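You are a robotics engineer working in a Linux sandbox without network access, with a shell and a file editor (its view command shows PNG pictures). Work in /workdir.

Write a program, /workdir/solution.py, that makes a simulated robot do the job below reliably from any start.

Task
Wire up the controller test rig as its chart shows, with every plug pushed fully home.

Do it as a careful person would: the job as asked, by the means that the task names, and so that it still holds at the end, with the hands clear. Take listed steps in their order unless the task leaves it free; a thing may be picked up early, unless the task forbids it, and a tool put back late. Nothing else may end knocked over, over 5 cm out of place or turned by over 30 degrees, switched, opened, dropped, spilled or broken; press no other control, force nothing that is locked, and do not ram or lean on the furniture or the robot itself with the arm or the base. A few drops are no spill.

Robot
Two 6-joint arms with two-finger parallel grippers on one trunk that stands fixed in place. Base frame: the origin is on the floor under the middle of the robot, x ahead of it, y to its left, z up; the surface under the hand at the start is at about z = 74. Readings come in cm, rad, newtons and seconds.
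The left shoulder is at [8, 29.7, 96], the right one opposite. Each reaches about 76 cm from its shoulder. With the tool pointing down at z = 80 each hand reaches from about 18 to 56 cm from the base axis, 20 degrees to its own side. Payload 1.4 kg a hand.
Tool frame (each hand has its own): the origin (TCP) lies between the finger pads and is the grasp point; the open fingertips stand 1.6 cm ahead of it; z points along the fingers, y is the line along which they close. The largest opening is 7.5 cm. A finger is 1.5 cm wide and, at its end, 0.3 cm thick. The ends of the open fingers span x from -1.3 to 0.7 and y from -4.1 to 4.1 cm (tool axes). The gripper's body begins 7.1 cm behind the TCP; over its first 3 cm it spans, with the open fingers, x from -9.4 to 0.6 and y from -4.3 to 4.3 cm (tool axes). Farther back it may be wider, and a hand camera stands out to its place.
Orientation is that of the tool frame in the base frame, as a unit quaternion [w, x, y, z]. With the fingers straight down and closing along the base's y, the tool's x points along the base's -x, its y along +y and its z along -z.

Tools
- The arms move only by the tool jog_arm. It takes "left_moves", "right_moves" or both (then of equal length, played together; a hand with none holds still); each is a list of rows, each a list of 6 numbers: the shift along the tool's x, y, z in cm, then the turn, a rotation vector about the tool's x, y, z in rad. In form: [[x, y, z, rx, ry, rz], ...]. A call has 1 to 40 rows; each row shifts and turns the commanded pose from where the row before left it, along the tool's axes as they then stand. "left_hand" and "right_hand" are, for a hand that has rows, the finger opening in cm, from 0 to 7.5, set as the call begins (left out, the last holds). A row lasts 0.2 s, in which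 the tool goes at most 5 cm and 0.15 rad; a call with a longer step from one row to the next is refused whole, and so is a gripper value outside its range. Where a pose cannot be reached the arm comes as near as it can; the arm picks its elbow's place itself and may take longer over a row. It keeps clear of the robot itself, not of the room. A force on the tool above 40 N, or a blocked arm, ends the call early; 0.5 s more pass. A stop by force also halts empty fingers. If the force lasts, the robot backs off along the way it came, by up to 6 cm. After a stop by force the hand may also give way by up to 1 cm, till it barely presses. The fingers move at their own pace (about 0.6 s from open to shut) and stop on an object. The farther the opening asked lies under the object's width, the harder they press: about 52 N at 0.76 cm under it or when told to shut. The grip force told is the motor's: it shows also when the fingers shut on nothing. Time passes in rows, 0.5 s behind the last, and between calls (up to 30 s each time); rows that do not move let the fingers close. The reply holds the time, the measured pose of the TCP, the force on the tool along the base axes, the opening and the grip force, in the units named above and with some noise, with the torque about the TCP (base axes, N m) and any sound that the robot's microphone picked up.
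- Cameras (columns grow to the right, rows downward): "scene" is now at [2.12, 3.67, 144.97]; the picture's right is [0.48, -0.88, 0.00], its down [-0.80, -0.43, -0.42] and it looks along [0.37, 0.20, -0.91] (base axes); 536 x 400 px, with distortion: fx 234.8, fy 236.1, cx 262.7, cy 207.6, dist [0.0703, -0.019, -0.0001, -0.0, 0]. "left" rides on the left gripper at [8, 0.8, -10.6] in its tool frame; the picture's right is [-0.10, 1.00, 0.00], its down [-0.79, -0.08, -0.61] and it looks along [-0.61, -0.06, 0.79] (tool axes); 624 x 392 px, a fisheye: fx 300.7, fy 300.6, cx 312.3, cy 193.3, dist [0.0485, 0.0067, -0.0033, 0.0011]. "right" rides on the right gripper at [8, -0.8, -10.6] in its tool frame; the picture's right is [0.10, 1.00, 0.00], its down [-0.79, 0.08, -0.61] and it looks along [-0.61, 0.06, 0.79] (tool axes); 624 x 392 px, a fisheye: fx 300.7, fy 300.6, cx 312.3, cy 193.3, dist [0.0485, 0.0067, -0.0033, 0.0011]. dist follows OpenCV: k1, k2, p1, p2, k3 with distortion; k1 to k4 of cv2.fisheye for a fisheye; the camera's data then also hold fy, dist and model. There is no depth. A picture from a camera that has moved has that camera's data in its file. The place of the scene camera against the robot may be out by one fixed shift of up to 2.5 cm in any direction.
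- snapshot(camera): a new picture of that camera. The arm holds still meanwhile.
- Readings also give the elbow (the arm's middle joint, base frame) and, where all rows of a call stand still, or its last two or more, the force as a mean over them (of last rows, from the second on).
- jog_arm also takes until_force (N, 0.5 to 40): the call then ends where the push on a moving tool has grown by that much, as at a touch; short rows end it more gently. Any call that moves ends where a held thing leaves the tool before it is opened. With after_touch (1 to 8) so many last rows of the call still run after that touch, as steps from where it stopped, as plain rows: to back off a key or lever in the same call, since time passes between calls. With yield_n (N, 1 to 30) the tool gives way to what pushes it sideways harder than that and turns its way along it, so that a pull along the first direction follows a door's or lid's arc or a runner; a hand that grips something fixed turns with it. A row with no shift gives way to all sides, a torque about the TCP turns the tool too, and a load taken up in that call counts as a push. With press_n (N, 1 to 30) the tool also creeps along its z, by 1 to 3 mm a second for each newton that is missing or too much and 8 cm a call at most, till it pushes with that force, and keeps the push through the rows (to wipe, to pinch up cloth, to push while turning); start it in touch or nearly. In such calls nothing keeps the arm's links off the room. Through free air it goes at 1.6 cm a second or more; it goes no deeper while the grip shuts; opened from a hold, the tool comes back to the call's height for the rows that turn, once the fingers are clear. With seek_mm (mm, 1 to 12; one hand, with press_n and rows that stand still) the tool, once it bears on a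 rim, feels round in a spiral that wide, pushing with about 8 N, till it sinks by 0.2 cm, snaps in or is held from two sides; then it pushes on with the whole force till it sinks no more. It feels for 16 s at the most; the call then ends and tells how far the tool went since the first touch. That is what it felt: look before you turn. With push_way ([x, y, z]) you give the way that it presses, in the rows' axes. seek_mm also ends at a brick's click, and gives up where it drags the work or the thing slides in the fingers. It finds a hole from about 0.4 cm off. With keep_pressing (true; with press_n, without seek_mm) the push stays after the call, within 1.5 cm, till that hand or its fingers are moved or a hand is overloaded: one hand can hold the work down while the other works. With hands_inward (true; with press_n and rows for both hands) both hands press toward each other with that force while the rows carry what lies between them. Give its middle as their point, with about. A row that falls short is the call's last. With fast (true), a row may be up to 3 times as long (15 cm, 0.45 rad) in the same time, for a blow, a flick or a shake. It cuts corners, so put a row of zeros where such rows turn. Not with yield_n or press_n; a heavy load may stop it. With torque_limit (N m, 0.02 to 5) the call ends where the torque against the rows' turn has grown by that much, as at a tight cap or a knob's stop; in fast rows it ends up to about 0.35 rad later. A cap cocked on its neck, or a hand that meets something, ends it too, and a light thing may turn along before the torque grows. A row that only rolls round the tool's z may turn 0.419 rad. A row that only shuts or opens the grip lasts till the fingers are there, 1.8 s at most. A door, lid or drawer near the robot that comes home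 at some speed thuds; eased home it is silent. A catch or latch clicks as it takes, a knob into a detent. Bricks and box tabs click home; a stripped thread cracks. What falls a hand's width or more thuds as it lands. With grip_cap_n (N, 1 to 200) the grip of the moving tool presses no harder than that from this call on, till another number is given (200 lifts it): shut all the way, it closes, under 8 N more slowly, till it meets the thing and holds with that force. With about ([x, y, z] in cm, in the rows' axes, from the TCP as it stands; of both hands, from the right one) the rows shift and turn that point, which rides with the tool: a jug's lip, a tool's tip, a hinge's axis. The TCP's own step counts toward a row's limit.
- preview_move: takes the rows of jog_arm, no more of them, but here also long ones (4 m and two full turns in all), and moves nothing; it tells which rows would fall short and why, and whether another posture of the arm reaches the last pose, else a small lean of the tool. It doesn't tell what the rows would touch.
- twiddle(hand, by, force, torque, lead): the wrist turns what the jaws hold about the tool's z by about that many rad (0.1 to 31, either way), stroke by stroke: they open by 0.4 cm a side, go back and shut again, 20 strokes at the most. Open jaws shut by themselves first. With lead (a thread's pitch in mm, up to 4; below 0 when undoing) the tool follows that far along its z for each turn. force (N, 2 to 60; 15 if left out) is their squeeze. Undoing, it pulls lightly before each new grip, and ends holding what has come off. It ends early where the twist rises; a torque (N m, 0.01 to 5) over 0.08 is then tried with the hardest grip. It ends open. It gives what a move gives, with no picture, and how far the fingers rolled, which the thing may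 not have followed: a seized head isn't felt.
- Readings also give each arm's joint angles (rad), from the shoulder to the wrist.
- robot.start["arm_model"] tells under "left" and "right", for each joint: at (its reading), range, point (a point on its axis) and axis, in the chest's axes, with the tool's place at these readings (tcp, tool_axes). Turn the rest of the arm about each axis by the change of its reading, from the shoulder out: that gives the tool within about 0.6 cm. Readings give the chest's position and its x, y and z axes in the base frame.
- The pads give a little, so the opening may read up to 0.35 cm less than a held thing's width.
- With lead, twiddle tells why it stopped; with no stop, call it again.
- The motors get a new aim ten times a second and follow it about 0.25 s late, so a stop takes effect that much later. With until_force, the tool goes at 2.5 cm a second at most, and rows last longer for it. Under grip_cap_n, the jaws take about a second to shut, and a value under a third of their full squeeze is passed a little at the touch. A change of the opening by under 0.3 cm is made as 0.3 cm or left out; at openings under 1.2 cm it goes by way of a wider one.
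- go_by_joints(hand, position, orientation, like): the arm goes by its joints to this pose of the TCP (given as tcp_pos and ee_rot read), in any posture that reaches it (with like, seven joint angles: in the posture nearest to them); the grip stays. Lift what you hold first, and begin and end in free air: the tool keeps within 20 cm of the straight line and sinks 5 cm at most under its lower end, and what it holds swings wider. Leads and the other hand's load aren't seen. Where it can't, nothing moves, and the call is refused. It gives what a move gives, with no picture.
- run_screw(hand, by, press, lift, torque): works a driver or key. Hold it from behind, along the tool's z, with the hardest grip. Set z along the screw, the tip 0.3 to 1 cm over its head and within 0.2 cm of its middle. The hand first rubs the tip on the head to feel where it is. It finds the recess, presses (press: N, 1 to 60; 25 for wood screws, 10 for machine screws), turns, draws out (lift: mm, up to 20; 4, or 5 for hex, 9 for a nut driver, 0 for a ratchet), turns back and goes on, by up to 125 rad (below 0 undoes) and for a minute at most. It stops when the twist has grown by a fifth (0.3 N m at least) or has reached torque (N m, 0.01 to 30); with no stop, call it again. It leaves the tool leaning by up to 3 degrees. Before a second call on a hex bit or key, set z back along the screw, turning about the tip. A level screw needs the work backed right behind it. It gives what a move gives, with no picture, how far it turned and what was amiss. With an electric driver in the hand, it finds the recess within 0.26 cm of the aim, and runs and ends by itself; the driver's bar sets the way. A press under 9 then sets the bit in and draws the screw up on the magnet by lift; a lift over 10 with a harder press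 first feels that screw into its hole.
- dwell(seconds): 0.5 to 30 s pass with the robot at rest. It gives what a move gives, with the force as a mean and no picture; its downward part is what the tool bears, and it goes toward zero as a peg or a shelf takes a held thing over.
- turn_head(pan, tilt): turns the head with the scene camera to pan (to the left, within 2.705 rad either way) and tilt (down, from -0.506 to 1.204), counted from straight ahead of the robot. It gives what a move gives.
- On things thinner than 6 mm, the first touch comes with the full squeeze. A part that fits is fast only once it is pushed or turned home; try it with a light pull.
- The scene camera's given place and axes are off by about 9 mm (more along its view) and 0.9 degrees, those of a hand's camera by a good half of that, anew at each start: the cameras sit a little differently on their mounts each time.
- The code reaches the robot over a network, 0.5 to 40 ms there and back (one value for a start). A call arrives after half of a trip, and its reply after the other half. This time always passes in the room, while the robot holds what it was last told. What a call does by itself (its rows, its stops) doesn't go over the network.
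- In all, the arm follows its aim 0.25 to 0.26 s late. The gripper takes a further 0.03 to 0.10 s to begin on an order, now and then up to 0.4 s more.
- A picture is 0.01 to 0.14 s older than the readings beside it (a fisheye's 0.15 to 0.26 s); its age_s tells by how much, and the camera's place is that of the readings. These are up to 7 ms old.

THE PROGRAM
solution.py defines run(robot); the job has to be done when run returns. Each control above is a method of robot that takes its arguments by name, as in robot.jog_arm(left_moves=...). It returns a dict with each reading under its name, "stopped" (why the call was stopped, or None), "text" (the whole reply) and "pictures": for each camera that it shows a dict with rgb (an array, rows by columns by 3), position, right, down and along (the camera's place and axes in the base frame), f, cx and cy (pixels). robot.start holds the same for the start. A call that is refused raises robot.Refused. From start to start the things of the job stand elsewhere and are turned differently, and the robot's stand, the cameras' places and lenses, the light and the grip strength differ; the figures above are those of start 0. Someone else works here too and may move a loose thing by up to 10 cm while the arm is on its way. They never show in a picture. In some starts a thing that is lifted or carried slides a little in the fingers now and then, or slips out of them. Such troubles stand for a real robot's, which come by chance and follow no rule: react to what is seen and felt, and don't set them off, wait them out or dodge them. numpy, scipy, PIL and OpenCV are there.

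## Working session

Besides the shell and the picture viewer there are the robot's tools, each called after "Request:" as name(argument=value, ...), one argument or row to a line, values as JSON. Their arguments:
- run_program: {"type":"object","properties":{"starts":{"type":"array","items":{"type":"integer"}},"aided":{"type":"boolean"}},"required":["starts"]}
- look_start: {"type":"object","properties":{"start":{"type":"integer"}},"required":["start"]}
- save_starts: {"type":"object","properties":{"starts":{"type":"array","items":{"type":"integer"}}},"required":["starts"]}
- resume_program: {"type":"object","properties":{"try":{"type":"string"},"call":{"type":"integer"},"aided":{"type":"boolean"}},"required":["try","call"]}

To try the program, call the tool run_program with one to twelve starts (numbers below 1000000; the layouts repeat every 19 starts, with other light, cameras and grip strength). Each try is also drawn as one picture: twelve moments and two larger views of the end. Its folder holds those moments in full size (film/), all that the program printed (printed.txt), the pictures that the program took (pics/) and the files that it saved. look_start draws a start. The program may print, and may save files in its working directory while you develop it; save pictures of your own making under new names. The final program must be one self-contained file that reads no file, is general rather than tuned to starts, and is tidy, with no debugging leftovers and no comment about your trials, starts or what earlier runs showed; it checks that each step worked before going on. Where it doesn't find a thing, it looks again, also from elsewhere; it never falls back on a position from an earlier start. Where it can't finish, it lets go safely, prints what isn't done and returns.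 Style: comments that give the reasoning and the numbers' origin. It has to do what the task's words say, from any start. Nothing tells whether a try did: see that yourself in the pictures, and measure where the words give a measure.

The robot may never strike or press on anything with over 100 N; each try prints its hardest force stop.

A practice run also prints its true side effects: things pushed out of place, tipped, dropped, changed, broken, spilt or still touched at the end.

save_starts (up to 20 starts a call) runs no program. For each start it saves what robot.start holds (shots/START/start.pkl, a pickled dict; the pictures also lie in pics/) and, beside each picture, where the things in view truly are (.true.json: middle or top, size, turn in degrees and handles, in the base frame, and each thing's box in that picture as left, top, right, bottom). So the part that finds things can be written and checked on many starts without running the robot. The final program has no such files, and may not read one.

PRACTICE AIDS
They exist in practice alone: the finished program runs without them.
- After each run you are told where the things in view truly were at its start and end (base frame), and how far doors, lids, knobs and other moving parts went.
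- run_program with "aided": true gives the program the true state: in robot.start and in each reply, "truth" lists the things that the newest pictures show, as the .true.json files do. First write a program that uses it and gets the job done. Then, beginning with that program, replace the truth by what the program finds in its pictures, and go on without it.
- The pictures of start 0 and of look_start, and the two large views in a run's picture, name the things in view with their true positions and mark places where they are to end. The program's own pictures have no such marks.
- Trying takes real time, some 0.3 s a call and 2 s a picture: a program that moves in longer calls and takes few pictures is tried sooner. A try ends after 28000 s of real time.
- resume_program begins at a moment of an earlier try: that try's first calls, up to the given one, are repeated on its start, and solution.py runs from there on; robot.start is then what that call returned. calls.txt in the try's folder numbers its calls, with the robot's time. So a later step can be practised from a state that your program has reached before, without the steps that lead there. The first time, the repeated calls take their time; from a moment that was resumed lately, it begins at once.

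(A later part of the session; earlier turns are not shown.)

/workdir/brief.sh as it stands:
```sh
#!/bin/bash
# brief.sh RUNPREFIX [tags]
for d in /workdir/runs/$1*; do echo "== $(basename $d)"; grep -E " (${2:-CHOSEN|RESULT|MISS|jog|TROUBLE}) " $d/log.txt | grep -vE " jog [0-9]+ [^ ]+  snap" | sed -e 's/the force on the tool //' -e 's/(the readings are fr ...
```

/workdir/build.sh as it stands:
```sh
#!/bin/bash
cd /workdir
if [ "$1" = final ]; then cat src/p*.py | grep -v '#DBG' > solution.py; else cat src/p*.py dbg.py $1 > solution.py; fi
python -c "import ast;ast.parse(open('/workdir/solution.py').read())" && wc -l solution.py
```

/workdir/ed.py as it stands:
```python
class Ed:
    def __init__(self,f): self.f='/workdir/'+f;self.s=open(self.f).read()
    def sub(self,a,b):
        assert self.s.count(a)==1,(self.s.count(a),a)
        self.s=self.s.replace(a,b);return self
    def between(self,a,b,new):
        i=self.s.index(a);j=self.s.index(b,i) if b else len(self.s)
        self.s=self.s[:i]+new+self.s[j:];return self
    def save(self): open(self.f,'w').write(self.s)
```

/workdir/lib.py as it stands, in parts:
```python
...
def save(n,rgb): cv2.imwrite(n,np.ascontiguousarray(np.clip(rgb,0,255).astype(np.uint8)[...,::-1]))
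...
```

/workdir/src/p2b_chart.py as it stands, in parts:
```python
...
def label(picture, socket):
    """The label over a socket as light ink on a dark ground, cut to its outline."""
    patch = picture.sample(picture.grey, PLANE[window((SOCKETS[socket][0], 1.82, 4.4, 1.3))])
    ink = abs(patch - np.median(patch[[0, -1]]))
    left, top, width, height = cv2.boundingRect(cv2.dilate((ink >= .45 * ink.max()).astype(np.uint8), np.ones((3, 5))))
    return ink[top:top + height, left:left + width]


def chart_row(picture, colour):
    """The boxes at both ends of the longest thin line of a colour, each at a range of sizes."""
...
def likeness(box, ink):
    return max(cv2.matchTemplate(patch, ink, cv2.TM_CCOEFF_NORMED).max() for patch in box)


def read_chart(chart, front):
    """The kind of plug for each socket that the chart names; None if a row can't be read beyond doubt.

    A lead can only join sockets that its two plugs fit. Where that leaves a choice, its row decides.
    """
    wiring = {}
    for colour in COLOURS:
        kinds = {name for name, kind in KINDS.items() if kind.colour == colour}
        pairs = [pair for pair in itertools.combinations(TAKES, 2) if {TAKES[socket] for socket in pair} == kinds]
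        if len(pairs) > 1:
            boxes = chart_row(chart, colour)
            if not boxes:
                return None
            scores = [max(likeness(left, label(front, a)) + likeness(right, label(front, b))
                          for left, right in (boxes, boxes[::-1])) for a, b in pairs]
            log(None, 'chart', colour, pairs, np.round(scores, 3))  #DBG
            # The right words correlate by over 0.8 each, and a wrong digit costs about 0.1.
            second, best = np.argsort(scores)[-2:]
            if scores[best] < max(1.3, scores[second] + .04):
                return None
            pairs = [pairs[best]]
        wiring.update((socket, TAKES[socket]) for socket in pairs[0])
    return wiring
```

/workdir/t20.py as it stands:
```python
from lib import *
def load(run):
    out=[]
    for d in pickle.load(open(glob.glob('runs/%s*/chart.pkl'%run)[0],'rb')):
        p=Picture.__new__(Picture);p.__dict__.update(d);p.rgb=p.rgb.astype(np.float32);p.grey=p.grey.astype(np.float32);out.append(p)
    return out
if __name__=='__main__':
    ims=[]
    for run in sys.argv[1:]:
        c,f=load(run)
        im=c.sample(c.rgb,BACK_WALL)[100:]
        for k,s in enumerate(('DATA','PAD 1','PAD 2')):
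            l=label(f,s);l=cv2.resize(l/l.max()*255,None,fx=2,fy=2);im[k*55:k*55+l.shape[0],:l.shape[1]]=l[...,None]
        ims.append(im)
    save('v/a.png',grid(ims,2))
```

Request:
run_program(
  starts=[1,4,7,12],
)

```text
start 1: the program ran to its end; ended at 30 s after 20 calls; force stops 0; side effects: none; picture: runs/024_start1/film.png
truly, at the start (base frame, cm): green lead middle [25.5, 30.7, 74.2]; green audio plug middle [35.4, 37.0, 74.5], turned -79.0 degrees; green audio plug middle [37.5, 28.1, 74.5], turned -83.0 degrees; yellow lead middle [26.3, 27.6, 74.3]; yellow slim data plug middle [36.4, 32.9, 74.5], turned -85.0 degrees; yellow wide data plug middle [37.7, 23.8, 74.5], turned -87.0 degrees; red lead middle [26.4, 10.6, 74.2]; red barrel plug middle [34.0, 19.6, 74.6], turned -64.0 degrees; red barrel plug middle [38.1, 11.4, 74.6], turned -64.0 degrees; blue lead middle [24.4, -4.3, 74.2]; blue video plug middle [34.1, 2.4, 74.6], turned -79.0 degrees; blue video plug middle [35.9, -6.7, 74.6], turned -79.0 degrees; door lever middle [8.9, 57.2, 102.1], turned to -0.0 degrees (shut 0.0, open 40.0); stick module carton middle [37.0, -23.6, 75.0], turned -90.0 degrees; battery carton middle [46.0, -23.6, 74.9], turned -90.0 degrees; spares box left side middle [29.0, -32.2, 74.1], turned to 0.0 degrees (shut 90.0, open 0.0)
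truly, at the end (base frame, cm): green lead middle [25.5, 30.7, 74.2]; green audio plug middle [35.4, 37.0, 74.5], turned -79.0 degrees; green audio plug middle [37.5, 28.1, 74.5], turned -83.0 degrees; yellow lead middle [26.3, 27.6, 74.3]; yellow slim data plug middle [36.4, 32.9, 74.5], turned -85.0 degrees; yellow wide data plug middle [37.7, 23.8, 74.5], turned -87.0 degrees; red lead middle [26.4, 10.6, 74.2]; red barrel plug middle [34.0, 19.6, 74.6], turned -64.0 degrees; red barrel plug middle [38.1, 11.4, 74.6], turned -64.0 degrees; blue lead middle [24.4, -4.3, 74.2]; blue video plug middle [34.1, 2.4, 74.6], turned -79.0 degrees; blue video plug middle [35.9, -6.7, 74.6], turned -79.0 degrees; stick module carton middle [37.0, -23.6, 75.0], turned -90.0 degrees; battery carton middle [46.0, -23.6, 74.9], turned -90.0 degrees; spares box left back ear middle [37.3, -32.2, 74.1], turned to 0.0 degrees (shut 90.0, open 0.0); spares box left side middle [29.0, -32.2, 74.1], turned to 0.0 degrees (shut 90.0, open 0.0)
truly, parts that move: door lever turns from 0 (shut) to 40 (open) degrees: -0 at the start, -0 to -0 on the way, -0 at the end; spares box left side turns from 90 (shut) to 0 (open) degrees: 0 at the start, 0 to 0 on the way, 0 at the end; spares box left back ear turns from 90 (shut) to 0 (open) degrees: 0 at the start, 0 to 0 on the way, 0 at the end; spares box left front ear turns from 90 (shut) to 0 (open) degrees: -0 at the start, -0 to -0 on the way, -0 at the end
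['HEADSET', 'AUDIO', 'DATA', 'PAD 2', 'POWER', '12 V', 'VIDEO', 'IN']
Not done: no plug is home in HEADSET, AUDIO, DATA, PAD 2, POWER, 12 V, VIDEO, IN

start 4: the program ran to its end; ended at 31 s after 20 calls; force stops 0; side effects: none; picture: runs/024_start4/film.png
truly, at the start (base frame, cm): green lead middle [31.5, 30.4, 74.2]; green audio plug middle [37.9, 40.6, 74.5], turned -54.0 degrees; green audio plug middle [43.2, 33.1, 74.5], turned -55.0 degrees; yellow lead middle [37.2, 18.3, 74.2]; yellow slim data plug middle [46.4, 25.5, 74.5], turned -76.0 degrees; yellow wide data plug middle [48.8, 16.6, 74.5], turned -75.0 degrees; red lead middle [31.1, 13.6, 74.4]; red barrel plug middle [39.7, 20.8, 74.6], turned -75.0 degrees; red barrel plug middle [43.3, 12.6, 74.6], turned -75.0 degrees; blue lead middle [34.8, -2.6, 74.2]; blue video plug middle [43.3, 5.5, 74.6], turned -69.0 degrees; blue video plug middle [46.6, -3.1, 74.6], turned -69.0 degrees; door lever middle [13.9, 62.2, 102.1], turned to -0.0 degrees (shut 0.0, open 40.0); stick module carton middle [42.0, -18.6, 75.0], turned -90.0 degrees; spares box left front ear middle [25.5, -27.2, 74.1], turned to -0.0 degrees (shut 90.0, open 0.0); spares box left side middle [34.0, -27.2, 74.1], turned to 0.0 degrees (shut 90.0, open 0.0)
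truly, at the end (base frame, cm): green lead middle [31.5, 30.4, 74.2]; green audio plug middle [37.9, 40.6, 74.5], turned -54.0 degrees; green audio plug middle [43.2, 33.1, 74.5], turned -55.0 degrees; yellow lead middle [37.2, 18.3, 74.2]; yellow slim data plug middle [46.4, 25.5, 74.5], turned -76.0 degrees; yellow wide data plug middle [48.8, 16.6, 74.5], turned -75.0 degrees; red lead middle [31.1, 13.6, 74.4]; red barrel plug middle [39.7, 20.8, 74.6], turned -75.0 degrees; red barrel plug middle [43.3, 12.6, 74.6], turned -75.0 degrees; blue lead middle [34.8, -2.6, 74.2]; blue video plug middle [43.3, 5.5, 74.6], turned -69.0 degrees; blue video plug middle [46.6, -3.1, 74.6], turned -69.0 degrees; stick module carton middle [42.0, -18.6, 75.0], turned -90.0 degrees; battery carton middle [51.0, -18.6, 74.9], turned -90.0 degrees; spares box left back ear middle [42.3, -27.2, 74.1], turned to 0.0 degrees (shut 90.0, open 0.0); spares box left side middle [34.0, -27.2, 74.1], turned to 0.0 degrees (shut 90.0, open 0.0)
truly, parts that move: door lever turns from 0 (shut) to 40 (open) degrees: -0 at the start, -0 to -0 on the way, -0 at the end; spares box left front ear turns from 90 (shut) to 0 (open) degrees: -0 at the start, -0 to -0 on the way, -0 at the end; spares box left side turns from 90 (shut) to 0 (open) degrees: 0 at the start, 0 to 0 on the way, 0 at the end; spares box left back ear turns from 90 (shut) to 0 (open) degrees: 0 at the start, 0 to 0 on the way, 0 at the end
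['HEADSET', 'AUDIO', 'DATA', 'PAD 2', 'POWER', '12 V', 'VIDEO', 'IN']
Not done: no plug is home in HEADSET, AUDIO, DATA, PAD 2, POWER, 12 V, VIDEO, IN

start 7: the program ran to its end; ended at 30 s after 20 calls; force stops 0; side effects: none; picture: runs/024_start7/film.png
truly, at the start (base frame, cm): green lead middle [24.9, 29.1, 74.2]; green audio plug middle [36.7, 26.4, 74.5], turned -125.0 degrees; green audio plug middle [31.4, 18.9, 74.5], turned -125.0 degrees; yellow lead middle [29.1, 10.0, 74.3]; yellow slim data plug middle [40.7, 11.8, 74.5], turned -104.0 degrees; yellow wide data plug middle [38.4, 2.8, 74.5], turned -103.0 degrees; red lead middle [29.0, 1.1, 74.2]; red barrel plug middle [39.0, 7.4, 74.6], turned -83.0 degrees; red barrel plug middle [40.5, -1.7, 74.6], turned -81.0 degrees; blue lead middle [25.9, -12.3, 74.2]; blue video plug middle [37.6, -10.9, 74.6], turned -106.0 degrees; blue video plug middle [35.1, -19.7, 74.6], turned -106.0 degrees; spares box left side middle [29.0, -42.2, 74.1], turned to 0.0 degrees (shut 90.0, open 0.0); spares box left back ear middle [37.3, -42.2, 74.1], turned to 0.0 degrees (shut 90.0, open 0.0); spares box left front ear middle [20.5, -42.2, 74.1], turned to -0.0 degrees (shut 90.0, open 0.0); stick module carton middle [37.0, -33.6, 75.0], turned -90.0 degrees
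truly, at the end (base frame, cm): green lead middle [24.9, 29.1, 74.2]; green audio plug middle [36.7, 26.4, 74.5], turned -125.0 degrees; green audio plug middle [31.4, 18.9, 74.5], turned -125.0 degrees; yellow lead middle [29.1, 10.0, 74.3]; yellow slim data plug middle [40.7, 11.8, 74.5], turned -104.0 degrees; yellow wide data plug middle [38.4, 2.8, 74.5], turned -103.0 degrees; red lead middle [29.0, 1.1, 74.2]; red barrel plug middle [39.0, 7.4, 74.6], turned -83.0 degrees; red barrel plug middle [40.5, -1.7, 74.6], turned -81.0 degrees; blue lead middle [25.9, -12.3, 74.2]; blue video plug middle [37.6, -10.9, 74.6], turned -106.0 degrees; blue video plug middle [35.1, -19.7, 74.6], turned -106.0 degrees; stick module carton middle [37.0, -33.6, 75.0], turned -90.0 degrees; battery carton middle [46.0, -33.6, 74.9], turned -90.0 degrees; spares box left back ear middle [37.3, -42.2, 74.1], turned to 0.0 degrees (shut 90.0, open 0.0); spares box left side middle [29.0, -42.2, 74.1], turned to 0.0 degrees (shut 90.0, open 0.0)
truly, parts that move: spares box left side turns from 90 (shut) to 0 (open) degrees: 0 at the start, 0 to 0 on the way, 0 at the end; spares box left back ear turns from 90 (shut) to 0 (open) degrees: 0 at the start, 0 to 0 on the way, 0 at the end; spares box left front ear turns from 90 (shut) to 0 (open) degrees: -0 at the start, -0 to -0 on the way, -0 at the end; door lever turns from 0 (shut) to 40 (open) degrees: -0 at the start, -0 to -0 on the way, -0 at the end
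['HEADSET', 'AUDIO', 'DATA', 'PAD 2', 'POWER', '12 V', 'VIDEO', 'IN']
Not done: no plug is home in HEADSET, AUDIO, DATA, PAD 2, POWER, 12 V, VIDEO, IN

start 12: the program ran to its end; ended at 30 s after 20 calls; force stops 0; side effects: none; picture: runs/024_start12/film.png
truly, at the start (base frame, cm): green lead middle [31.0, 40.4, 74.2]; green audio plug middle [38.9, 49.5, 74.5], turned -63.0 degrees; green audio plug middle [43.0, 41.3, 74.5], turned -63.0 degrees; yellow lead middle [28.6, 29.5, 74.4]; yellow slim data plug middle [39.4, 35.0, 74.5], turned -80.0 degrees; yellow wide data plug middle [39.2, 26.1, 74.5], turned -82.0 degrees; red lead middle [30.3, 20.3, 74.3]; red barrel plug middle [42.0, 18.3, 74.6], turned -121.0 degrees; red barrel plug middle [37.1, 10.8, 74.6], turned -121.0 degrees; blue lead middle [32.5, 4.7, 74.2]; blue video plug middle [43.2, 9.8, 74.6], turned -87.0 degrees; blue video plug middle [43.6, 0.6, 74.6], turned -87.0 degrees; stick module carton middle [37.0, -18.6, 75.0], turned -90.0 degrees; battery carton middle [46.0, -18.6, 74.9], turned -90.0 degrees; spares box left side middle [29.0, -27.2, 74.1], turned to 0.0 degrees (shut 90.0, open 0.0); spares box left front ear middle [20.5, -27.2, 74.1], turned to -0.0 degrees (shut 90.0, open 0.0)
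truly, at the end (base frame, cm): green lead middle [31.0, 40.4, 74.2]; green audio plug middle [38.9, 49.5, 74.5], turned -63.0 degrees; green audio plug middle [43.0, 41.3, 74.5], turned -63.0 degrees; yellow lead middle [28.6, 29.5, 74.4]; yellow slim data plug middle [39.4, 35.0, 74.5], turned -80.0 degrees; yellow wide data plug middle [39.2, 26.1, 74.5], turned -82.0 degrees; red lead middle [30.3, 20.3, 74.3]; red barrel plug middle [42.0, 18.3, 74.6], turned -121.0 degrees; red barrel plug middle [37.1, 10.8, 74.6], turned -121.0 degrees; blue lead middle [32.5, 4.7, 74.2]; blue video plug middle [43.2, 9.8, 74.6], turned -87.0 degrees; blue video plug middle [43.6, 0.6, 74.6], turned -87.0 degrees; stick module carton middle [37.0, -18.6, 75.0], turned -90.0 degrees; battery carton middle [46.0, -18.6, 74.9], turned -90.0 degrees; spares box left back ear middle [37.3, -27.2, 74.1], turned to 0.0 degrees (shut 90.0, open 0.0); spares box left side middle [29.0, -27.2, 74.1], turned to 0.0 degrees (shut 90.0, open 0.0)
truly, parts that move: spares box left side turns from 90 (shut) to 0 (open) degrees: 0 at the start, 0 to 0 on the way, 0 at the end; spares box left front ear turns from 90 (shut) to 0 (open) degrees: -0 at the start, -0 to -0 on the way, -0 at the end; spares box left back ear turns from 90 (shut) to 0 (open) degrees: 0 at the start, 0 to 0 on the way, 0 at the end
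['HEADSET', 'AUDIO', 'DATA', 'PAD 2', 'POWER', '12 V', 'VIDEO', 'IN']
Not done: no plug is home in HEADSET, AUDIO, DATA, PAD 2, POWER, 12 V, VIDEO, IN
```

```bash
cd /workdir && for s in 1 4 7 12; do echo == $s; grep -E "chart (yellow|blue|green|red)|MISS" runs/024_start$s/log.txt | head -8 | cut -c1-140; done; python t20.py 024_start1/../024_start1 024_start4 024_start7 024_start12
```

```text
== 1
0 - #0 chart yellow [('DATA', 'PAD 1'), ('DATA', 'PAD 2')] [1.81 1.86]
== 4
0 - #0 chart yellow [('DATA', 'PAD 1'), ('DATA', 'PAD 2')] [1.82 1.9 ]
== 7
0 - #0 chart yellow [('DATA', 'PAD 1'), ('DATA', 'PAD 2')] [1.79 1.86]
== 12
0 - #0 chart yellow [('DATA', 'PAD 1'), ('DATA', 'PAD 2')] [1.8  1.88]
```

View /workdir/v/a.png

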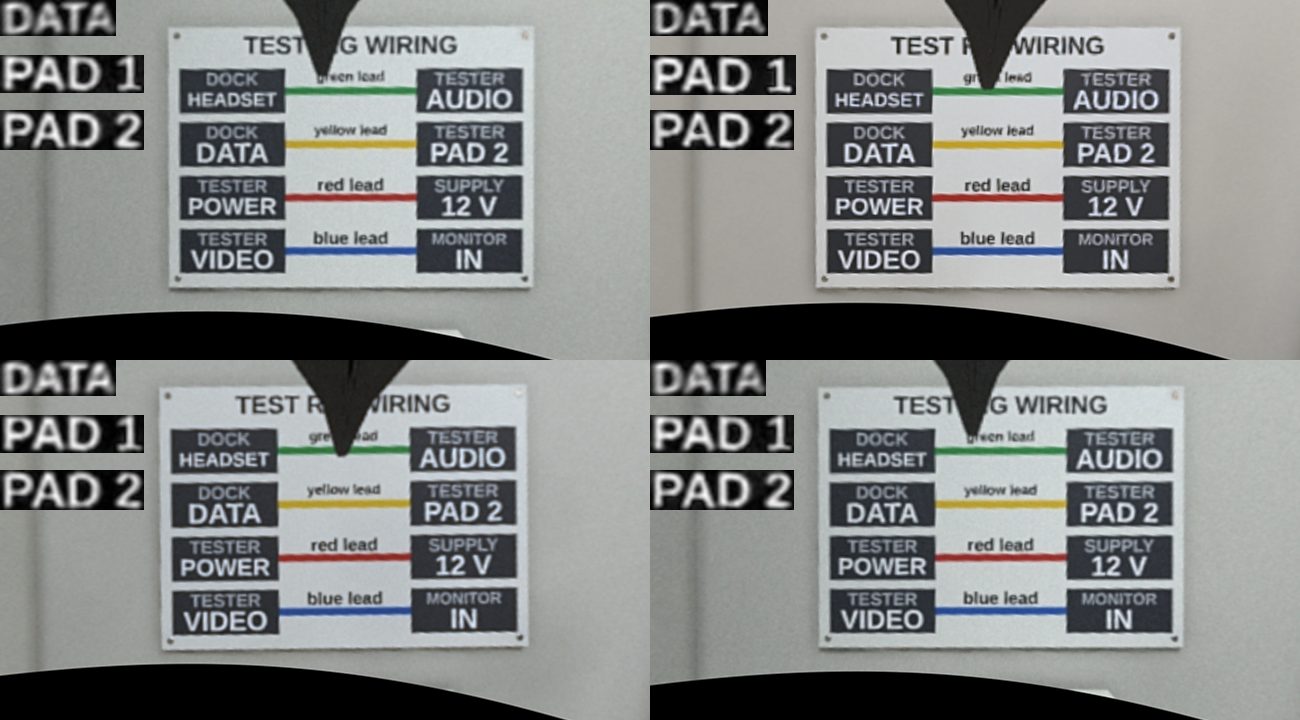

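```bash
cd /workdir && python - <<'E'
from ed import Ed
e=Ed('src/p2b_chart.py')
e.between('def likeness(','def read_chart(','''def likeness(box, ink):
    """How well a label shows in a box. Its worst quarter counts, since two may differ by one digit only."""
    part = ink.shape[1] // 4
    return max(np.min([cv2.matchTemplate(patch[:, k * part:(k - 3) * part or None], ink[:, k * part:(k + 1) * part],
                                         cv2.TM_CCOEFF_NORMED) for k in range(4)], axis=0).max() for patch in box)


''').save()
E
cat > t21.py <<'E'
from t20 import *
import lib
for run in ('024_start1/../024_start1','024_start4','024_start7','024_start12'):
    c,f=load(run)
    for blur in (0,.8):
        if blur:
            for p in (c,f): p.grey=cv2.GaussianBlur(p.grey,(0,0),blur)+np.random.randn(*p.grey.shape).astype(np.float32)*4
        l,r=chart_row(c,'yellow')
        print(run[-7:],blur,np.array([likeness(l,label(f,'DATA')),likeness(r,label(f,'PAD 1')),likeness(r,label(f,'PAD 2')),likeness(r,label(f,'DATA')),likeness(l,label(f,'PAD 1'))]))
E
python t21.py
```

```text
_start1 0 [0.91 0.63 0.94 0.35 0.3 ]
_start1 0.8 [0.89 0.8  0.93 0.4  0.34]
_start4 0 [0.93 0.62 0.94 0.36 0.26]
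_start4 0.8 [0.92 0.66 0.95 0.39 0.29]
_start7 0 [0.91 0.65 0.92 0.38 0.32]
_start7 0.8 [0.89 0.8  0.93 0.42 0.35]
start12 0 [0.91 0.63 0.94 0.35 0.3 ]
start12 0.8 [0.9  0.81 0.94 0.42 0.32]
```

```bash
cd /workdir && python - <<'E'
from ed import Ed
Ed('src/p2b_chart.py').sub("# The right words correlate by over 0.8 each, and a wrong digit costs about 0.1.","# The right words correlate by about 0.9 each, and a wrong digit costs 0.15 to 0.3.").sub("max(1.3, scores[second] + .04)","max(1.4, scores[second] + .08)").save()
E
./build.sh
```

```text
1704 solution.py
```

Request:
run_program(
  starts=[20,21,22,23,25,27],
)

```text
start 20: the program ran to its end; ended at 819 s after 528 calls; force stops 0; side effects: none; picture: runs/025_start20/film.png
truly, at the start (base frame, cm): green lead middle [25.5, 30.7, 74.2]; green audio plug middle [35.4, 37.0, 74.5], turned -79.0 degrees; green audio plug middle [37.5, 28.1, 74.5], turned -83.0 degrees; yellow lead middle [26.3, 27.6, 74.3]; yellow slim data plug middle [36.4, 32.9, 74.5], turned -85.0 degrees; yellow wide data plug middle [37.7, 23.8, 74.5], turned -87.0 degrees; red lead middle [26.4, 10.6, 74.2]; red barrel plug middle [34.0, 19.6, 74.6], turned -64.0 degrees; red barrel plug middle [38.1, 11.4, 74.6], turned -64.0 degrees; blue lead middle [24.4, -4.3, 74.2]; blue video plug middle [34.1, 2.4, 74.6], turned -79.0 degrees; blue video plug middle [35.9, -6.7, 74.6], turned -79.0 degrees; door lever middle [8.9, 57.2, 102.1], turned to -0.0 degrees (shut 0.0, open 40.0); stick module carton middle [37.0, -23.6, 75.0], turned -90.0 degrees; battery carton middle [46.0, -23.6, 74.9], turned -90.0 degrees; spares box left side middle [29.0, -32.2, 74.1], turned to 0.0 degrees (shut 90.0,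 open 0.0)
truly, at the end (base frame, cm): green lead middle [36.4, 35.6, 75.6]; green audio plug middle [47.1, 43.0, 77.2], turned -89.0 degrees; green audio plug middle [47.1, 28.7, 77.2], turned -90.0 degrees; yellow lead middle [36.6, 28.2, 75.7]; yellow slim data plug middle [46.7, 36.7, 77.2], turned -90.0 degrees; yellow wide data plug middle [46.8, 19.5, 77.2], turned -90.0 degrees; red lead middle [36.2, 8.9, 75.6]; red barrel plug middle [46.9, 14.9, 77.2], turned -90.0 degrees; red barrel plug middle [46.9, 2.9, 77.2], turned -90.0 degrees; blue lead middle [36.5, 2.3, 75.7]; blue video plug middle [46.8, 10.3, 77.1], turned -90.0 degrees; blue video plug middle [46.8, -5.5, 77.2], turned -91.0 degrees; stick module carton middle [37.0, -23.6, 75.0], turned -90.0 degrees; battery carton middle [46.0, -23.6, 74.9], turned -90.0 degrees; spares box left back ear middle [37.3, -32.2, 74.1], turned to 0.0 degrees (shut 90.0, open 0.0); door lever middle [8.9, 57.2, 102.1], turned to -0.0 degrees (shut 0.0, open 40.0)
truly, parts that move: door lever turns from 0 (shut) to 40 (open) degrees: -0 at the start, -0 to -0 on the way, -0 at the end; spares box left side turns from 90 (shut) to 0 (open) degrees: 0 at the start, 0 to 0 on the way, 0 at the end; spares box left back ear turns from 90 (shut) to 0 (open) degrees: 0 at the start, 0 to 0 on the way, 0 at the end; spares box left front ear turns from 90 (shut) to 0 (open) degrees: -0 at the start, -0 to -0 on the way, -0 at the end; spares box left lid wing turns from 90 (shut) to 0 (open) degrees: 0 at the start, 0 to 0 on the way, 0 at the end
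blue lead: the plug did not go home in VIDEO
All plugs are home.

start 21: the program ran to its end; ended at 652 s after 442 calls; force stops 0; side effects: none; picture: runs/025_start21/film.png
truly, at the start (base frame, cm): green lead middle [28.4, 28.5, 74.4]; green audio plug middle [34.9, 39.0, 74.5], turned -52.0 degrees; green audio plug middle [40.0, 31.1, 74.6], turned -55.0 degrees; yellow lead middle [30.7, 27.3, 74.2]; yellow slim data plug middle [42.3, 25.2, 74.5], turned -125.0 degrees; yellow wide data plug middle [37.1, 17.5, 74.5], turned -119.0 degrees; red lead middle [31.5, 10.3, 74.2]; red barrel plug middle [43.3, 11.1, 74.6], turned -109.0 degrees; red barrel plug middle [40.2, 2.4, 74.6], turned -109.0 degrees; blue lead middle [29.2, -9.2, 74.2]; blue video plug middle [39.6, -3.6, 74.6], turned -85.0 degrees; blue video plug middle [40.4, -12.8, 74.6], turned -85.0 degrees; spares box left side middle [29.0, -37.2, 74.1], turned to 0.0 degrees (shut 90.0, open 0.0); spares box left back ear middle [37.3, -37.2, 74.1], turned to 0.0 degrees (shut 90.0, open 0.0); spares box middle [29.0, -48.0, 74.1], turned -90.0 degrees; spares box left front ear middle [20.5, -37.2, 74.1], turned to -0.0 degrees (shut 90.0, open 0.0)
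truly, at the end (base frame, cm): green lead middle [36.4, 30.8, 75.6]; green audio plug middle [47.1, 38.0, 77.2], turned -90.0 degrees; green audio plug middle [47.1, 23.7, 77.2], turned -90.0 degrees; yellow lead middle [36.7, 23.1, 75.5]; yellow slim data plug middle [46.7, 31.7, 77.2], turned -89.0 degrees; yellow wide data plug middle [46.8, 14.5, 77.1], turned -89.0 degrees; red lead middle [36.2, 3.9, 75.6]; red barrel plug middle [46.8, 9.9, 77.2], turned -90.0 degrees; red barrel plug middle [46.9, -2.1, 77.2], turned -90.0 degrees; blue lead middle [36.5, -2.5, 75.7]; blue video plug middle [46.8, 5.3, 77.2], turned -89.0 degrees; blue video plug middle [46.8, -10.5, 77.2], turned -90.0 degrees; stick module carton middle [37.0, -28.6, 75.0], turned -90.0 degrees; battery carton middle [46.0, -28.6, 74.9], turned -90.0 degrees; door lever middle [8.9, 52.2, 102.1], turned to -0.0 degrees (shut 0.0, open 40.0); spares box left back ear middle [37.3, -37.2, 74.1], turned to 0.0 degrees (shut 90.0, open 0.0)
truly, parts that move: spares box left side turns from 90 (shut) to 0 (open) degrees: 0 at the start, 0 to 0 on the way, 0 at the end; spares box left back ear turns from 90 (shut) to 0 (open) degrees: 0 at the start, 0 to 0 on the way, 0 at the end; spares box left front ear turns from 90 (shut) to 0 (open) degrees: -0 at the start, -0 to -0 on the way, -0 at the end; door lever turns from 0 (shut) to 40 (open) degrees: -0 at the start, -0 to -0 on the way, -0 at the end; spares box left lid wing turns from 90 (shut) to 0 (open) degrees: 0 at the start, 0 to 0 on the way, 0 at the end
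All plugs are home.

start 22: the program ran to its end; ended at 641 s after 421 calls; force stops 0; side effects: none; picture: runs/025_start22/film.png
truly, at the start (base frame, cm): green lead middle [30.4, 39.5, 74.2]; green audio plug middle [41.0, 45.1, 74.5], turned -85.0 degrees; green audio plug middle [41.9, 36.0, 74.5], turned -85.0 degrees; yellow lead middle [26.2, 18.5, 74.2]; yellow slim data plug middle [35.3, 25.8, 74.5], turned -75.0 degrees; yellow wide data plug middle [37.9, 17.0, 74.5], turned -75.0 degrees; red lead middle [31.0, 4.9, 74.2]; red barrel plug middle [41.7, 9.2, 74.6], turned -88.0 degrees; red barrel plug middle [42.0, 0.0, 74.6], turned -88.0 degrees; blue lead middle [28.3, -11.1, 74.2]; blue video plug middle [35.0, -1.4, 74.6], turned -58.0 degrees; blue video plug middle [39.9, -9.2, 74.6], turned -58.0 degrees; spares box left side middle [29.0, -37.2, 74.1], turned to 0.0 degrees (shut 90.0, open 0.0); spares box left back ear middle [37.3, -37.2, 74.1], turned to 0.0 degrees (shut 90.0, open 0.0); stick module carton middle [37.0, -28.6, 75.0], turned -90.0 degrees; spares box left front ear middle [20.5, -37.2, 74.1], turned to -0.0 degrees (shut 90.0, open 0.0)
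truly, at the end (base frame, cm): green lead middle [36.4, 30.8, 75.6]; green audio plug middle [47.1, 38.0, 77.2], turned -90.0 degrees; green audio plug middle [47.1, 23.7, 77.2], turned -90.0 degrees; yellow lead middle [36.6, 23.0, 75.5]; yellow slim data plug middle [46.7, 31.7, 77.2], turned -88.0 degrees; yellow wide data plug middle [46.8, 14.5, 77.2], turned -90.0 degrees; red lead middle [36.2, 4.5, 75.6]; red barrel plug middle [46.9, 9.9, 77.2], turned -90.0 degrees; red barrel plug middle [46.9, -2.1, 77.2], turned -90.0 degrees; blue lead middle [36.5, -2.5, 75.6]; blue video plug middle [46.8, 5.3, 77.2], turned -89.0 degrees; blue video plug middle [46.8, -10.5, 77.1], turned -91.0 degrees; stick module carton middle [37.0, -28.6, 75.0], turned -90.0 degrees; battery carton middle [46.0, -28.6, 74.9], turned -90.0 degrees; door lever middle [8.9, 52.2, 102.1], turned to -0.0 degrees (shut 0.0, open 40.0); spares box left back ear middle [37.3, -37.2, 74.1], turned to 0.0 degrees (shut 90.0, open 0.0)
truly, parts that move: spares box left side turns from 90 (shut) to 0 (open) degrees: 0 at the start, 0 to 0 on the way, 0 at the end; spares box left back ear turns from 90 (shut) to 0 (open) degrees: 0 at the start, 0 to 0 on the way, 0 at the end; spares box left front ear turns from 90 (shut) to 0 (open) degrees: -0 at the start, -0 to -0 on the way, -0 at the end; spares box left lid wing turns from 90 (shut) to 0 (open) degrees: 0 at the start, 0 to 0 on the way, 0 at the end; door lever turns from 0 (shut) to 40 (open) degrees: -0 at the start, -0 to -0 on the way, -0 at the end
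All plugs are home.

start 23: the program ran to its end; ended at 644 s after 422 calls; force stops 0; side effects: none; picture: runs/025_start23/film.png
truly, at the start (base frame, cm): green lead middle [31.5, 30.4, 74.2]; green audio plug middle [37.9, 40.6, 74.5], turned -54.0 degrees; green audio plug middle [43.2, 33.1, 74.5], turned -54.0 degrees; yellow lead middle [37.2, 18.3, 74.2]; yellow slim data plug middle [46.4, 25.5, 74.5], turned -76.0 degrees; yellow wide data plug middle [48.8, 16.6, 74.5], turned -75.0 degrees; red lead middle [31.1, 13.6, 74.4]; red barrel plug middle [39.7, 20.8, 74.6], turned -75.0 degrees; red barrel plug middle [43.3, 12.7, 74.6], turned -75.0 degrees; blue lead middle [34.8, -2.6, 74.2]; blue video plug middle [43.3, 5.6, 74.6], turned -69.0 degrees; blue video plug middle [46.6, -3.0, 74.6], turned -69.0 degrees; spares box left back ear middle [42.3, -27.2, 74.1], turned to 0.0 degrees (shut 90.0, open 0.0); spares box left side middle [34.0, -27.2, 74.1], turned to 0.0 degrees (shut 90.0, open 0.0); spares box back wall middle [42.4, -38.0, 74.1], turned to -0.0 degrees (shut 90.0, open 0.0); spares box middle [34.0, -38.0, 74.1], turned -90.0 degrees
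truly, at the end (base frame, cm): green lead middle [41.4, 40.9, 75.6]; green audio plug middle [52.1, 48.0, 77.2], turned -90.0 degrees; green audio plug middle [52.1, 33.7, 77.2], turned -90.0 degrees; yellow lead middle [41.6, 33.1, 75.7]; yellow slim data plug middle [51.7, 41.7, 77.2], turned -89.0 degrees; yellow wide data plug middle [51.7, 24.5, 77.2], turned -89.0 degrees; red lead middle [41.2, 14.0, 75.6]; red barrel plug middle [51.9, 19.9, 77.2], turned -90.0 degrees; red barrel plug middle [51.9, 7.9, 77.2], turned -89.0 degrees; blue lead middle [41.5, 7.5, 75.6]; blue video plug middle [51.8, 15.3, 77.2], turned -89.0 degrees; blue video plug middle [51.8, -0.5, 77.1], turned -90.0 degrees; stick module carton middle [42.0, -18.6, 75.0], turned -90.0 degrees; battery carton middle [51.0, -18.6, 74.9], turned -90.0 degrees; spares box left back ear middle [42.3, -27.2, 74.1], turned to 0.0 degrees (shut 90.0, open 0.0); spares box left side middle [34.0, -27.2, 74.1], turned to 0.0 degrees (shut 90.0, open 0.0)
truly, parts that move: spares box left back ear turns from 90 (shut) to 0 (open) degrees: 0 at the start, 0 to 0 on the way, 0 at the end; spares box left side turns from 90 (shut) to 0 (open) degrees: 0 at the start, 0 to 0 on the way, 0 at the end; spares box back wall turns from 90 (shut) to 0 (open) degrees: -0 at the start, -0 to -0 on the way, -0 at the end; spares box left front ear turns from 90 (shut) to 0 (open) degrees: -0 at the start, -0 to -0 on the way, -0 at the end; spares box left lid wing turns from 90 (shut) to 0 (open) degrees: 0 at the start, 0 to 0 on the way, 0 at the end
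All plugs are home.

start 25: the program ran to its end; ended at 1490 s after 1021 calls; force stops 0; side effects: none; picture: runs/025_start25/film.png
truly, at the start (base frame, cm): green lead middle [29.2, 37.3, 74.2]; green audio plug middle [39.3, 43.9, 74.5], turned -79.0 degrees; green audio plug middle [41.0, 34.9, 74.5], turned -79.0 degrees; yellow lead middle [30.4, 22.4, 74.2]; yellow slim data plug middle [39.1, 30.2, 74.5], turned -71.0 degrees; yellow wide data plug middle [42.2, 21.5, 74.5], turned -71.0 degrees; red lead middle [29.4, 6.7, 74.2]; red barrel plug middle [38.1, 14.6, 74.6], turned -71.0 degrees; red barrel plug middle [41.2, 5.9, 74.6], turned -71.0 degrees; blue lead middle [31.3, -6.0, 74.2]; blue video plug middle [40.9, 0.9, 74.6], turned -77.0 degrees; blue video plug middle [42.9, -8.0, 74.6], turned -77.0 degrees; door lever middle [8.9, 57.2, 102.1], turned to -0.0 degrees (shut 0.0, open 40.0); stick module carton middle [37.0, -23.6, 75.0], turned -90.0 degrees; battery carton middle [46.0, -23.6, 74.9], turned -90.0 degrees; spares box left side middle [29.0, -32.2, 74.1], turned to 0.0 degrees (shut 90.0, open 0.0)
truly, at the end (base frame, cm): green lead middle [36.4, 35.9, 75.6]; green audio plug middle [47.1, 43.0, 77.2], turned -90.0 degrees; green audio plug middle [47.1, 28.7, 77.2], turned -90.0 degrees; yellow lead middle [36.6, 28.1, 75.6]; yellow slim data plug middle [46.7, 36.7, 77.2], turned -89.0 degrees; yellow wide data plug middle [46.9, 19.5, 77.2], turned -90.0 degrees; red lead middle [36.2, 9.1, 75.6]; red barrel plug middle [46.9, 14.9, 77.2], turned -90.0 degrees; red barrel plug middle [46.9, 2.9, 77.2], turned -90.0 degrees; blue lead middle [36.5, 2.2, 75.7]; blue video plug middle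 [46.8, 10.3, 77.2], turned -89.0 degrees; blue video plug middle [46.8, -5.5, 77.2], turned -90.0 degrees; stick module carton middle [37.0, -23.6, 75.0], turned -90.0 degrees; battery carton middle [46.0, -23.6, 74.9], turned -90.0 degrees; door lever middle [8.9, 57.2, 102.1], turned to -0.0 degrees (shut 0.0, open 40.0); spares box left back ear middle [37.3, -32.2, 74.1], turned to 0.0 degrees (shut 90.0, open 0.0)
truly, parts that move: door lever turns from 0 (shut) to 40 (open) degrees: -0 at the start, -0 to -0 on the way, -0 at the end; spares box left side turns from 90 (shut) to 0 (open) degrees: 0 at the start, 0 to 0 on the way, 0 at the end; spares box left back ear turns from 90 (shut) to 0 (open) degrees: 0 at the start, 0 to 0 on the way, 0 at the end; spares box left front ear turns from 90 (shut) to 0 (open) degrees: -0 at the start, -0 to -0 on the way, -0 at the end; spares box left lid wing turns from 90 (shut) to 0 (open) degrees: 0 at the start, 0 to 0 on the way, 0 at the end
red lead: with this grip the hand would meet the rig
red lead: with this grip the hand would meet the rig
red lead: with this grip the hand would meet the rig
red lead: with this grip the hand would meet the rig
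red lead: with this grip the hand would meet the rig
red lead: with this grip the hand would meet the rig
red lead: with this grip the hand would meet the rig
red lead: with this grip the hand would meet the rig
All plugs are home.

start 27: the program ran to its end; ended at 622 s after 396 calls; force stops 0; side effects: none; picture: runs/025_start27/film.png
truly, at the start (base frame, cm): green lead middle [31.3, 38.5, 74.2]; green audio plug middle [41.0, 45.5, 74.5], turned -77.0 degrees; green audio plug middle [43.1, 36.6, 74.5], turned -77.0 degrees; yellow lead middle [32.1, 26.5, 74.2]; yellow slim data plug middle [43.7, 27.8, 74.5], turned -107.0 degrees; yellow wide data plug middle [41.2, 19.0, 74.5], turned -107.0 degrees; red lead middle [27.3, 8.6, 74.2]; red barrel plug middle [39.1, 9.8, 74.6], turned -107.0 degrees; red barrel plug middle [36.3, 1.0, 74.6], turned -107.0 degrees; blue lead middle [29.2, -9.1, 74.2]; blue video plug middle [39.5, -3.2, 74.6], turned -83.0 degrees; blue video plug middle [40.5, -12.3, 74.6], turned -83.0 degrees; door lever middle [8.9, 52.2, 102.1], turned to -0.0 degrees (shut 0.0, open 40.0); stick module carton middle [37.0, -28.6, 75.0], turned -90.0 degrees; battery carton middle [46.0, -28.6, 74.9], turned -90.0 degrees; spares box left side middle [29.0, -37.2, 74.1], turned to 0.0 degrees (shut 90.0, open 0.0)
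truly, at the end (base frame, cm): green lead middle [36.4, 30.7, 75.7]; green audio plug middle [47.1, 38.0, 77.2], turned -90.0 degrees; green audio plug middle [47.1, 23.7, 77.2], turned -90.0 degrees; yellow lead middle [36.7, 23.0, 75.5]; yellow slim data plug middle [46.7, 31.7, 77.2], turned -89.0 degrees; yellow wide data plug middle [46.8, 14.5, 77.2], turned -90.0 degrees; red lead middle [36.2, 4.1, 75.6]; red barrel plug middle [46.9, 9.9, 77.2], turned -90.0 degrees; red barrel plug middle [46.9, -2.1, 77.2], turned -91.0 degrees; blue lead middle [36.5, -2.5, 75.6]; blue video plug middle [46.8, 5.3, 77.2], turned -89.0 degrees; blue video plug middle [46.8, -10.5, 77.2], turned -91.0 degrees; stick module carton middle [37.0, -28.6, 75.0], turned -90.0 degrees; battery carton middle [46.0, -28.6, 74.9], turned -90.0 degrees; door lever middle [8.9, 52.2, 102.1], turned to -0.0 degrees (shut 0.0, open 40.0); spares box left back ear middle [37.3, -37.2, 74.1], turned to 0.0 degrees (shut 90.0, open 0.0)
truly, parts that move: door lever turns from 0 (shut) to 40 (open) degrees: -0 at the start, -0 to -0 on the way, -0 at the end; spares box left side turns from 90 (shut) to 0 (open) degrees: 0 at the start, 0 to 0 on the way, 0 at the end; spares box left back ear turns from 90 (shut) to 0 (open) degrees: 0 at the start, 0 to 0 on the way, 0 at the end; spares box left lid wing turns from 90 (shut) to 0 (open) degrees: 0 at the start, 0 to 0 on the way, 0 at the end
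All plugs are home.
```

```bash
cd /workdir && W=130 ./brief.sh 025 "MISS|jog|TROUBLE|chart"; for d in runs/025*; do echo $d $(grep -c CHOSEN $d/log.txt) $(grep -c RESULT $d/log.txt); done
```

```text
== 025_start20
0 - #0 chart yellow [('DATA', 'PAD 1'), ('DATA', 'PAD 2')] [1.61 1.87]
440 l #121 TROUBLE the plug did not go home in VIDEO
== 025_start21
0 - #0 chart yellow [('DATA', 'PAD 1'), ('DATA', 'PAD 2')] [1.7  1.85]
== 025_start22
0 - #0 chart yellow [('DATA', 'PAD 1'), ('DATA', 'PAD 2')] [1.54 1.87]
== 025_start23
0 - #0 chart yellow [('DATA', 'PAD 1'), ('DATA', 'PAD 2')] [1.56 1.88]
== 025_start25
0 - #0 chart yellow [('DATA', 'PAD 1'), ('DATA', 'PAD 2')] [1.52 1.8 ]
539 l #148 TROUBLE with this grip the hand would meet the rig
598 l #165 TROUBLE with this grip the hand would meet the rig
738 l #206 TROUBLE with this grip the hand would meet the rig
890 l #249 TROUBLE with this grip the hand would meet the rig
1003 l #281 TROUBLE with this grip the hand would meet the rig
1111 l #313 TROUBLE with this grip the hand would meet the rig
1252 l #353 TROUBLE with this grip the hand would meet the rig
1354 l #383 TROUBLE with this grip the hand would meet the rig
== 025_start27
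0 - #0 chart yellow [('DATA', 'PAD 1'), ('DATA', 'PAD 2')] [1.59 1.87]
runs/025_start20 10 12
runs/025_start21 10 8
runs/025_start22 9 8
runs/025_start23 9 8
runs/025_start25 25 8
runs/025_start27 8 8
```

```bash
cd /workdir && grep -E "^(49|5[0-9]|60)[0-9] " runs/025_start25/log.txt | grep -vE " (look|check|refit|snag) " | cut -c1-170 | head -70
```

```text
492 l #135 SURVEY 0 [16, 15] barrel(-5.2,-13.8,-2) video(-3.9,-27.7,-27)
492 l #135 order 12 V:0.0+0.0+0.0 IN:0.0+0.0+0.0r
492 l #135 CHOSEN barrel 12 V cost 0.0 room 3.00 False shed 0.0 40 1.9 0 False 
504 l #136 confirm 12 1.0 [ 0.61 -0.31 -0.    0.01  0.34 -0.37]
508 l #137 hover 1.7 [ 0.33 -0.12 -0.1 ]
512 l #138 hover 0.8 [ 0.2  -0.03  0.02]
514 l #139 down [0.03 0.13 0.16] [-0.9  0.5  1.7]
515 l #139 gap 1.06 1.17
515 l #140 watch 8 0.81 sh [ -5.21 -13.74  -2.57] rot [-0.08  0.24 -2.97] c [-1.78 -0.02 -0.5 ]
515 l #140 held [-1.78 -0.02 -0.5 ]
517 l #141 watch 10 0.86 sh [ -5.31 -13.67  -0.3 ] rot [-0.22  0.02 -3.24] c [-1.79 -0.02 -0.5 ]
518 l #142 watch 9 0.84 sh [ -3.35 -16.61   0.24] rot [-0.27 -0.97 -0.65] c [-1.79 -0.01 -0.48]
522 l #143 watch 11 0.79 sh [ -2.54 -16.48  -0.21] rot [0.56 0.22 0.35] c [-1.79 -0.01 -0.48]
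526 l #144 watch 10 0.77 sh [ -1.46 -16.48   0.16] rot [ 0.23 -0.61  0.55] c [-1.79 -0.02 -0.48]
529 l #145 watch 9 0.73 sh [ -1.63 -16.42  -0.16] rot [ 0.14 -0.49  0.03] c [-1.8  -0.02 -0.48]
533 l #146 watch 9 0.7 sh [ -1.66 -16.39  -0.17] rot [ 0.3   0.25 -0.03] c [-1.8  -0.02 -0.48]
536 l #147 watch 8 0.75 sh [ -0.87 -16.64   0.2 ] rot [-0.3   0.36  0.46] c [-1.79 -0.02 -0.48]
539 l #148 watch 8 0.75 sh [ -0.75 -16.53  -0.03] rot [ 0.4  -3.19  0.12] c [-1.83 -0.02 -0.51]
539 l #148 push 2.5  [0.34 0.03 0.03] trim [ 0.    0.11 -0.29] [-3.9 -1.1  5. ] None
539 l #148 TROUBLE with this grip the hand would meet the rig
562 l #154 SURVEY 1 [16, 15, 17, 16] barrel(-5.6,-17.2,-16) video(-3.9,-27.7,-29)
562 l #154 order 12 V:0.0+0.0+0.0 IN:0.0+0.0+0.0
562 l #154 CHOSEN barrel 12 V cost 0.0 room 3.00 False shed 0.0 40 1.9 0 False 
572 l #155 confirm 8 1.0 [-0.03  0.12 -0.03  0.13  0.43 -0.08]
575 l #156 hover 1.7 [ 0.1  -0.06  0.02]
579 l #157 hover 0.8 [-0.06  0.16 -0.16]
580 l #158 down [-0.05  0.15  0.3 ] [-0.7  0.3  1.2]
582 l #159 down [-0.11  0.2   0.07] [-2.8  1.9  3.7]
583 l #159 gap 1.06 1.17
583 l #160 watch 5 0.8 sh [ -5.52 -16.97  -2.47] rot [ -0.03   0.31 -16.1 ] c [-1.71 -0.03 -0.64]
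583 l #160 held [-1.71 -0.03 -0.64]
585 l #161 watch 7 0.83 sh [ -5.54 -16.98  -0.24] rot [ -0.01   0.07 -16.17] c [-1.71 -0.03 -0.63]
587 l #162 watch 10 0.71 sh [ -3.36 -16.65   0.42] rot [-0.53 -0.68 -0.35] c [-1.72 -0.03 -0.63]
590 l #163 watch 11 0.64 sh [ -2.41 -16.49  -0.16] rot [0.43 0.61 0.59] c [-1.71 -0.02 -0.63]
594 l #164 watch 9 0.6 sh [ -1.51 -16.52   0.04] rot [ 0.23 -0.96 -0.13] c [-1.72 -0.02 -0.63]
598 l #165 watch 8 0.65 sh [ -1.11 -16.53   0.08] rot [-0.3  -1.48  0.22] c [-1.75 -0.02 -0.63]
598 l #165 TROUBLE with this grip the hand would meet the rig
```

```bash
cd /workdir && grep -E "^(3[3-9]|4[0-4])[0-9] " runs/025_start20/log.txt | grep -E " (CHOSEN|gap|held|push|RESULT) " | cut -c1-150 | tail -32;  grep -E " (CHOSEN|push|RESULT) " runs/025_start20/log.txt | grep -A12 "CHOSEN video VIDEO" | tail -12 | cut -c1-150
```

```text
330 l #91 push 2.5  [-0.22  0.02  0.05] trim [ 0.   -0.01 -0.07] [-11.5   2.9   8.5] None
333 l #92 push 3  [-0.2   0.01  0.04] trim [ 0.   -0.03 -0.08] [-8.3 -1.4  7.7] None
336 l #93 push 7  [-0.06  0.04  0.08] trim [ 0.   -0.01 -0.06] [-11.5  -0.8   8.5] None
340 l #94 push 12  [0.02 0.04 0.08] trim [ 0.   -0.06 -0.12] [-16.8   1.6   6.1] None
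343 l #95 push 16  [0.06 0.04 0.09] trim [ 0.   -0.06 -0.12] [-23.4   2.9  10.4] None
345 l #95 RESULT VIDEO  16 [-0.94  0.04  0.08] [-9.5  1.   9.3]
359 l #99 push 2.5  [-0.34 -0.    0.03] trim [ 0.    0.03 -0.07] [-6.8 -1.   8.4] None
362 l #100 push 3  [-0.19  0.08  0.07] trim [ 0.    0.   -0.05] [-6.3 -2.   6.7] None
365 l #101 push 7  [-0.08  0.07  0.09] trim [ 0.   -0.12 -0.11] [-9.8 -0.3  6.7] None
369 l #102 push 12  [-0.01  0.06  0.08] trim [ 0.   -0.1  -0.13] [-13.6   1.    5.7] None
370 l #102 RESULT VIDEO  12 [-1.01  0.06  0.08] [-6.8  2.6  8.4]
388 l #107 push 2.5  [-0.2   0.07  0.08] trim [0.   0.07 0.17] [-1.8 -2.5  1. ] None
391 l #108 push 3  [-0.18  0.07  0.09] trim [ 0.   -0.1   0.17] [-0.4 -2.3  0.1] None
394 l #109 push 7  [-0.16  0.06  0.09] trim [ 0.   -0.11  0.17] [-4.2 -0.7 -1.4] None
398 l #110 push 12  [-0.03  0.06  0.09] trim [ 0.   -0.1   0.16] [-9.3 -0.1 -1. ] None
400 l #110 RESULT VIDEO  12 [-1.03  0.06  0.1 ] [-6.8 -0.2  4.7]
421 l #116 push 2.5  [-0.28 -0.03  0.02] trim [ 0.    0.06 -0.34] [-5.7 -2.1  9.4] None
424 l #117 push 3  [-0.2  -0.01  0.02] trim [ 0.    0.05 -0.34] [-5.8 -0.5 10.4] None
428 l #118 push 7  [-0.18 -0.    0.01] trim [ 0.    0.02 -0.34] [-9.8  0.1 12.9] None
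431 l #119 push 12  [-0.08  0.03  0.06] trim [ 0.    0.   -0.31] [-18.    4.3  13. ] None
435 l #120 push 16  [-0.07  0.02  0.06] trim [ 0.   -0.04 -0.39] [-20.    1.1  15.2] None
438 l #121 push 19  [-0.05  0.02  0.07] trim [ 0.   -0.03 -0.39] [-22.1   0.4  16.2] None
440 l #121 RESULT VIDEO  19 [-1.05  0.02  0.07] [-7.  -0.1 17.1]
511 l #141 push 2.5  [ 0.13  0.06 -0.  ] trim [0.   0.27 0.11] [-1.5 -1.3 -1.2] None
514 l #142 push 3  [ 0.23  0.04 -0.01] trim [ 0.  -0.1  0. ] [-1.4 -2.1  1.4] None
518 l #143 push 7  [0.33 0.03 0.  ] trim [ 0.   -0.05  0.01] [-5.  -1.7  2.1] None
521 l #144 push 12  [0.38 0.03 0.  ] trim [0. 0. 0.] [-10.2   0.6  -2. ] None
524 l #145 push 16  [0.46 0.01 0.  ] trim [0. 0. 0.] [-12.8   0.5  -2. ] None
528 l #146 push 19 snap [0.87 0.03 0.02] trim [0. 0. 0.] [-15.    0.9  -4.8] None
530 l #146 RESULT VIDEO snap 19 [-0.13  0.03  0.01] [-1.4 -0.5 -2.9]
538 l #148 CHOSEN wide PAD 2 cost 2.5 room 2.76 False shed 0.0 40 1.9 0 False 
581 l #160 push 2.5  [ 0.2   0.05 -0.02] trim [0.   0.01 0.03] [-0.7 -0.9 -2.1] None
584 l #161 push 3  [ 0.25  0.02 -0.02] trim [ 0.   -0.07  0.03] [ 0.3 -1.  -1.6] None
587 l #162 push 7  [ 0.31  0.01 -0.02] trim [ 0.   -0.03  0.03] [-8.8  0.6  1.5] None
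591 l #163 push 12  [ 0.4   0.   -0.01] trim [0. 0. 0.] [-9.9 -1.2 -1.7] None
```

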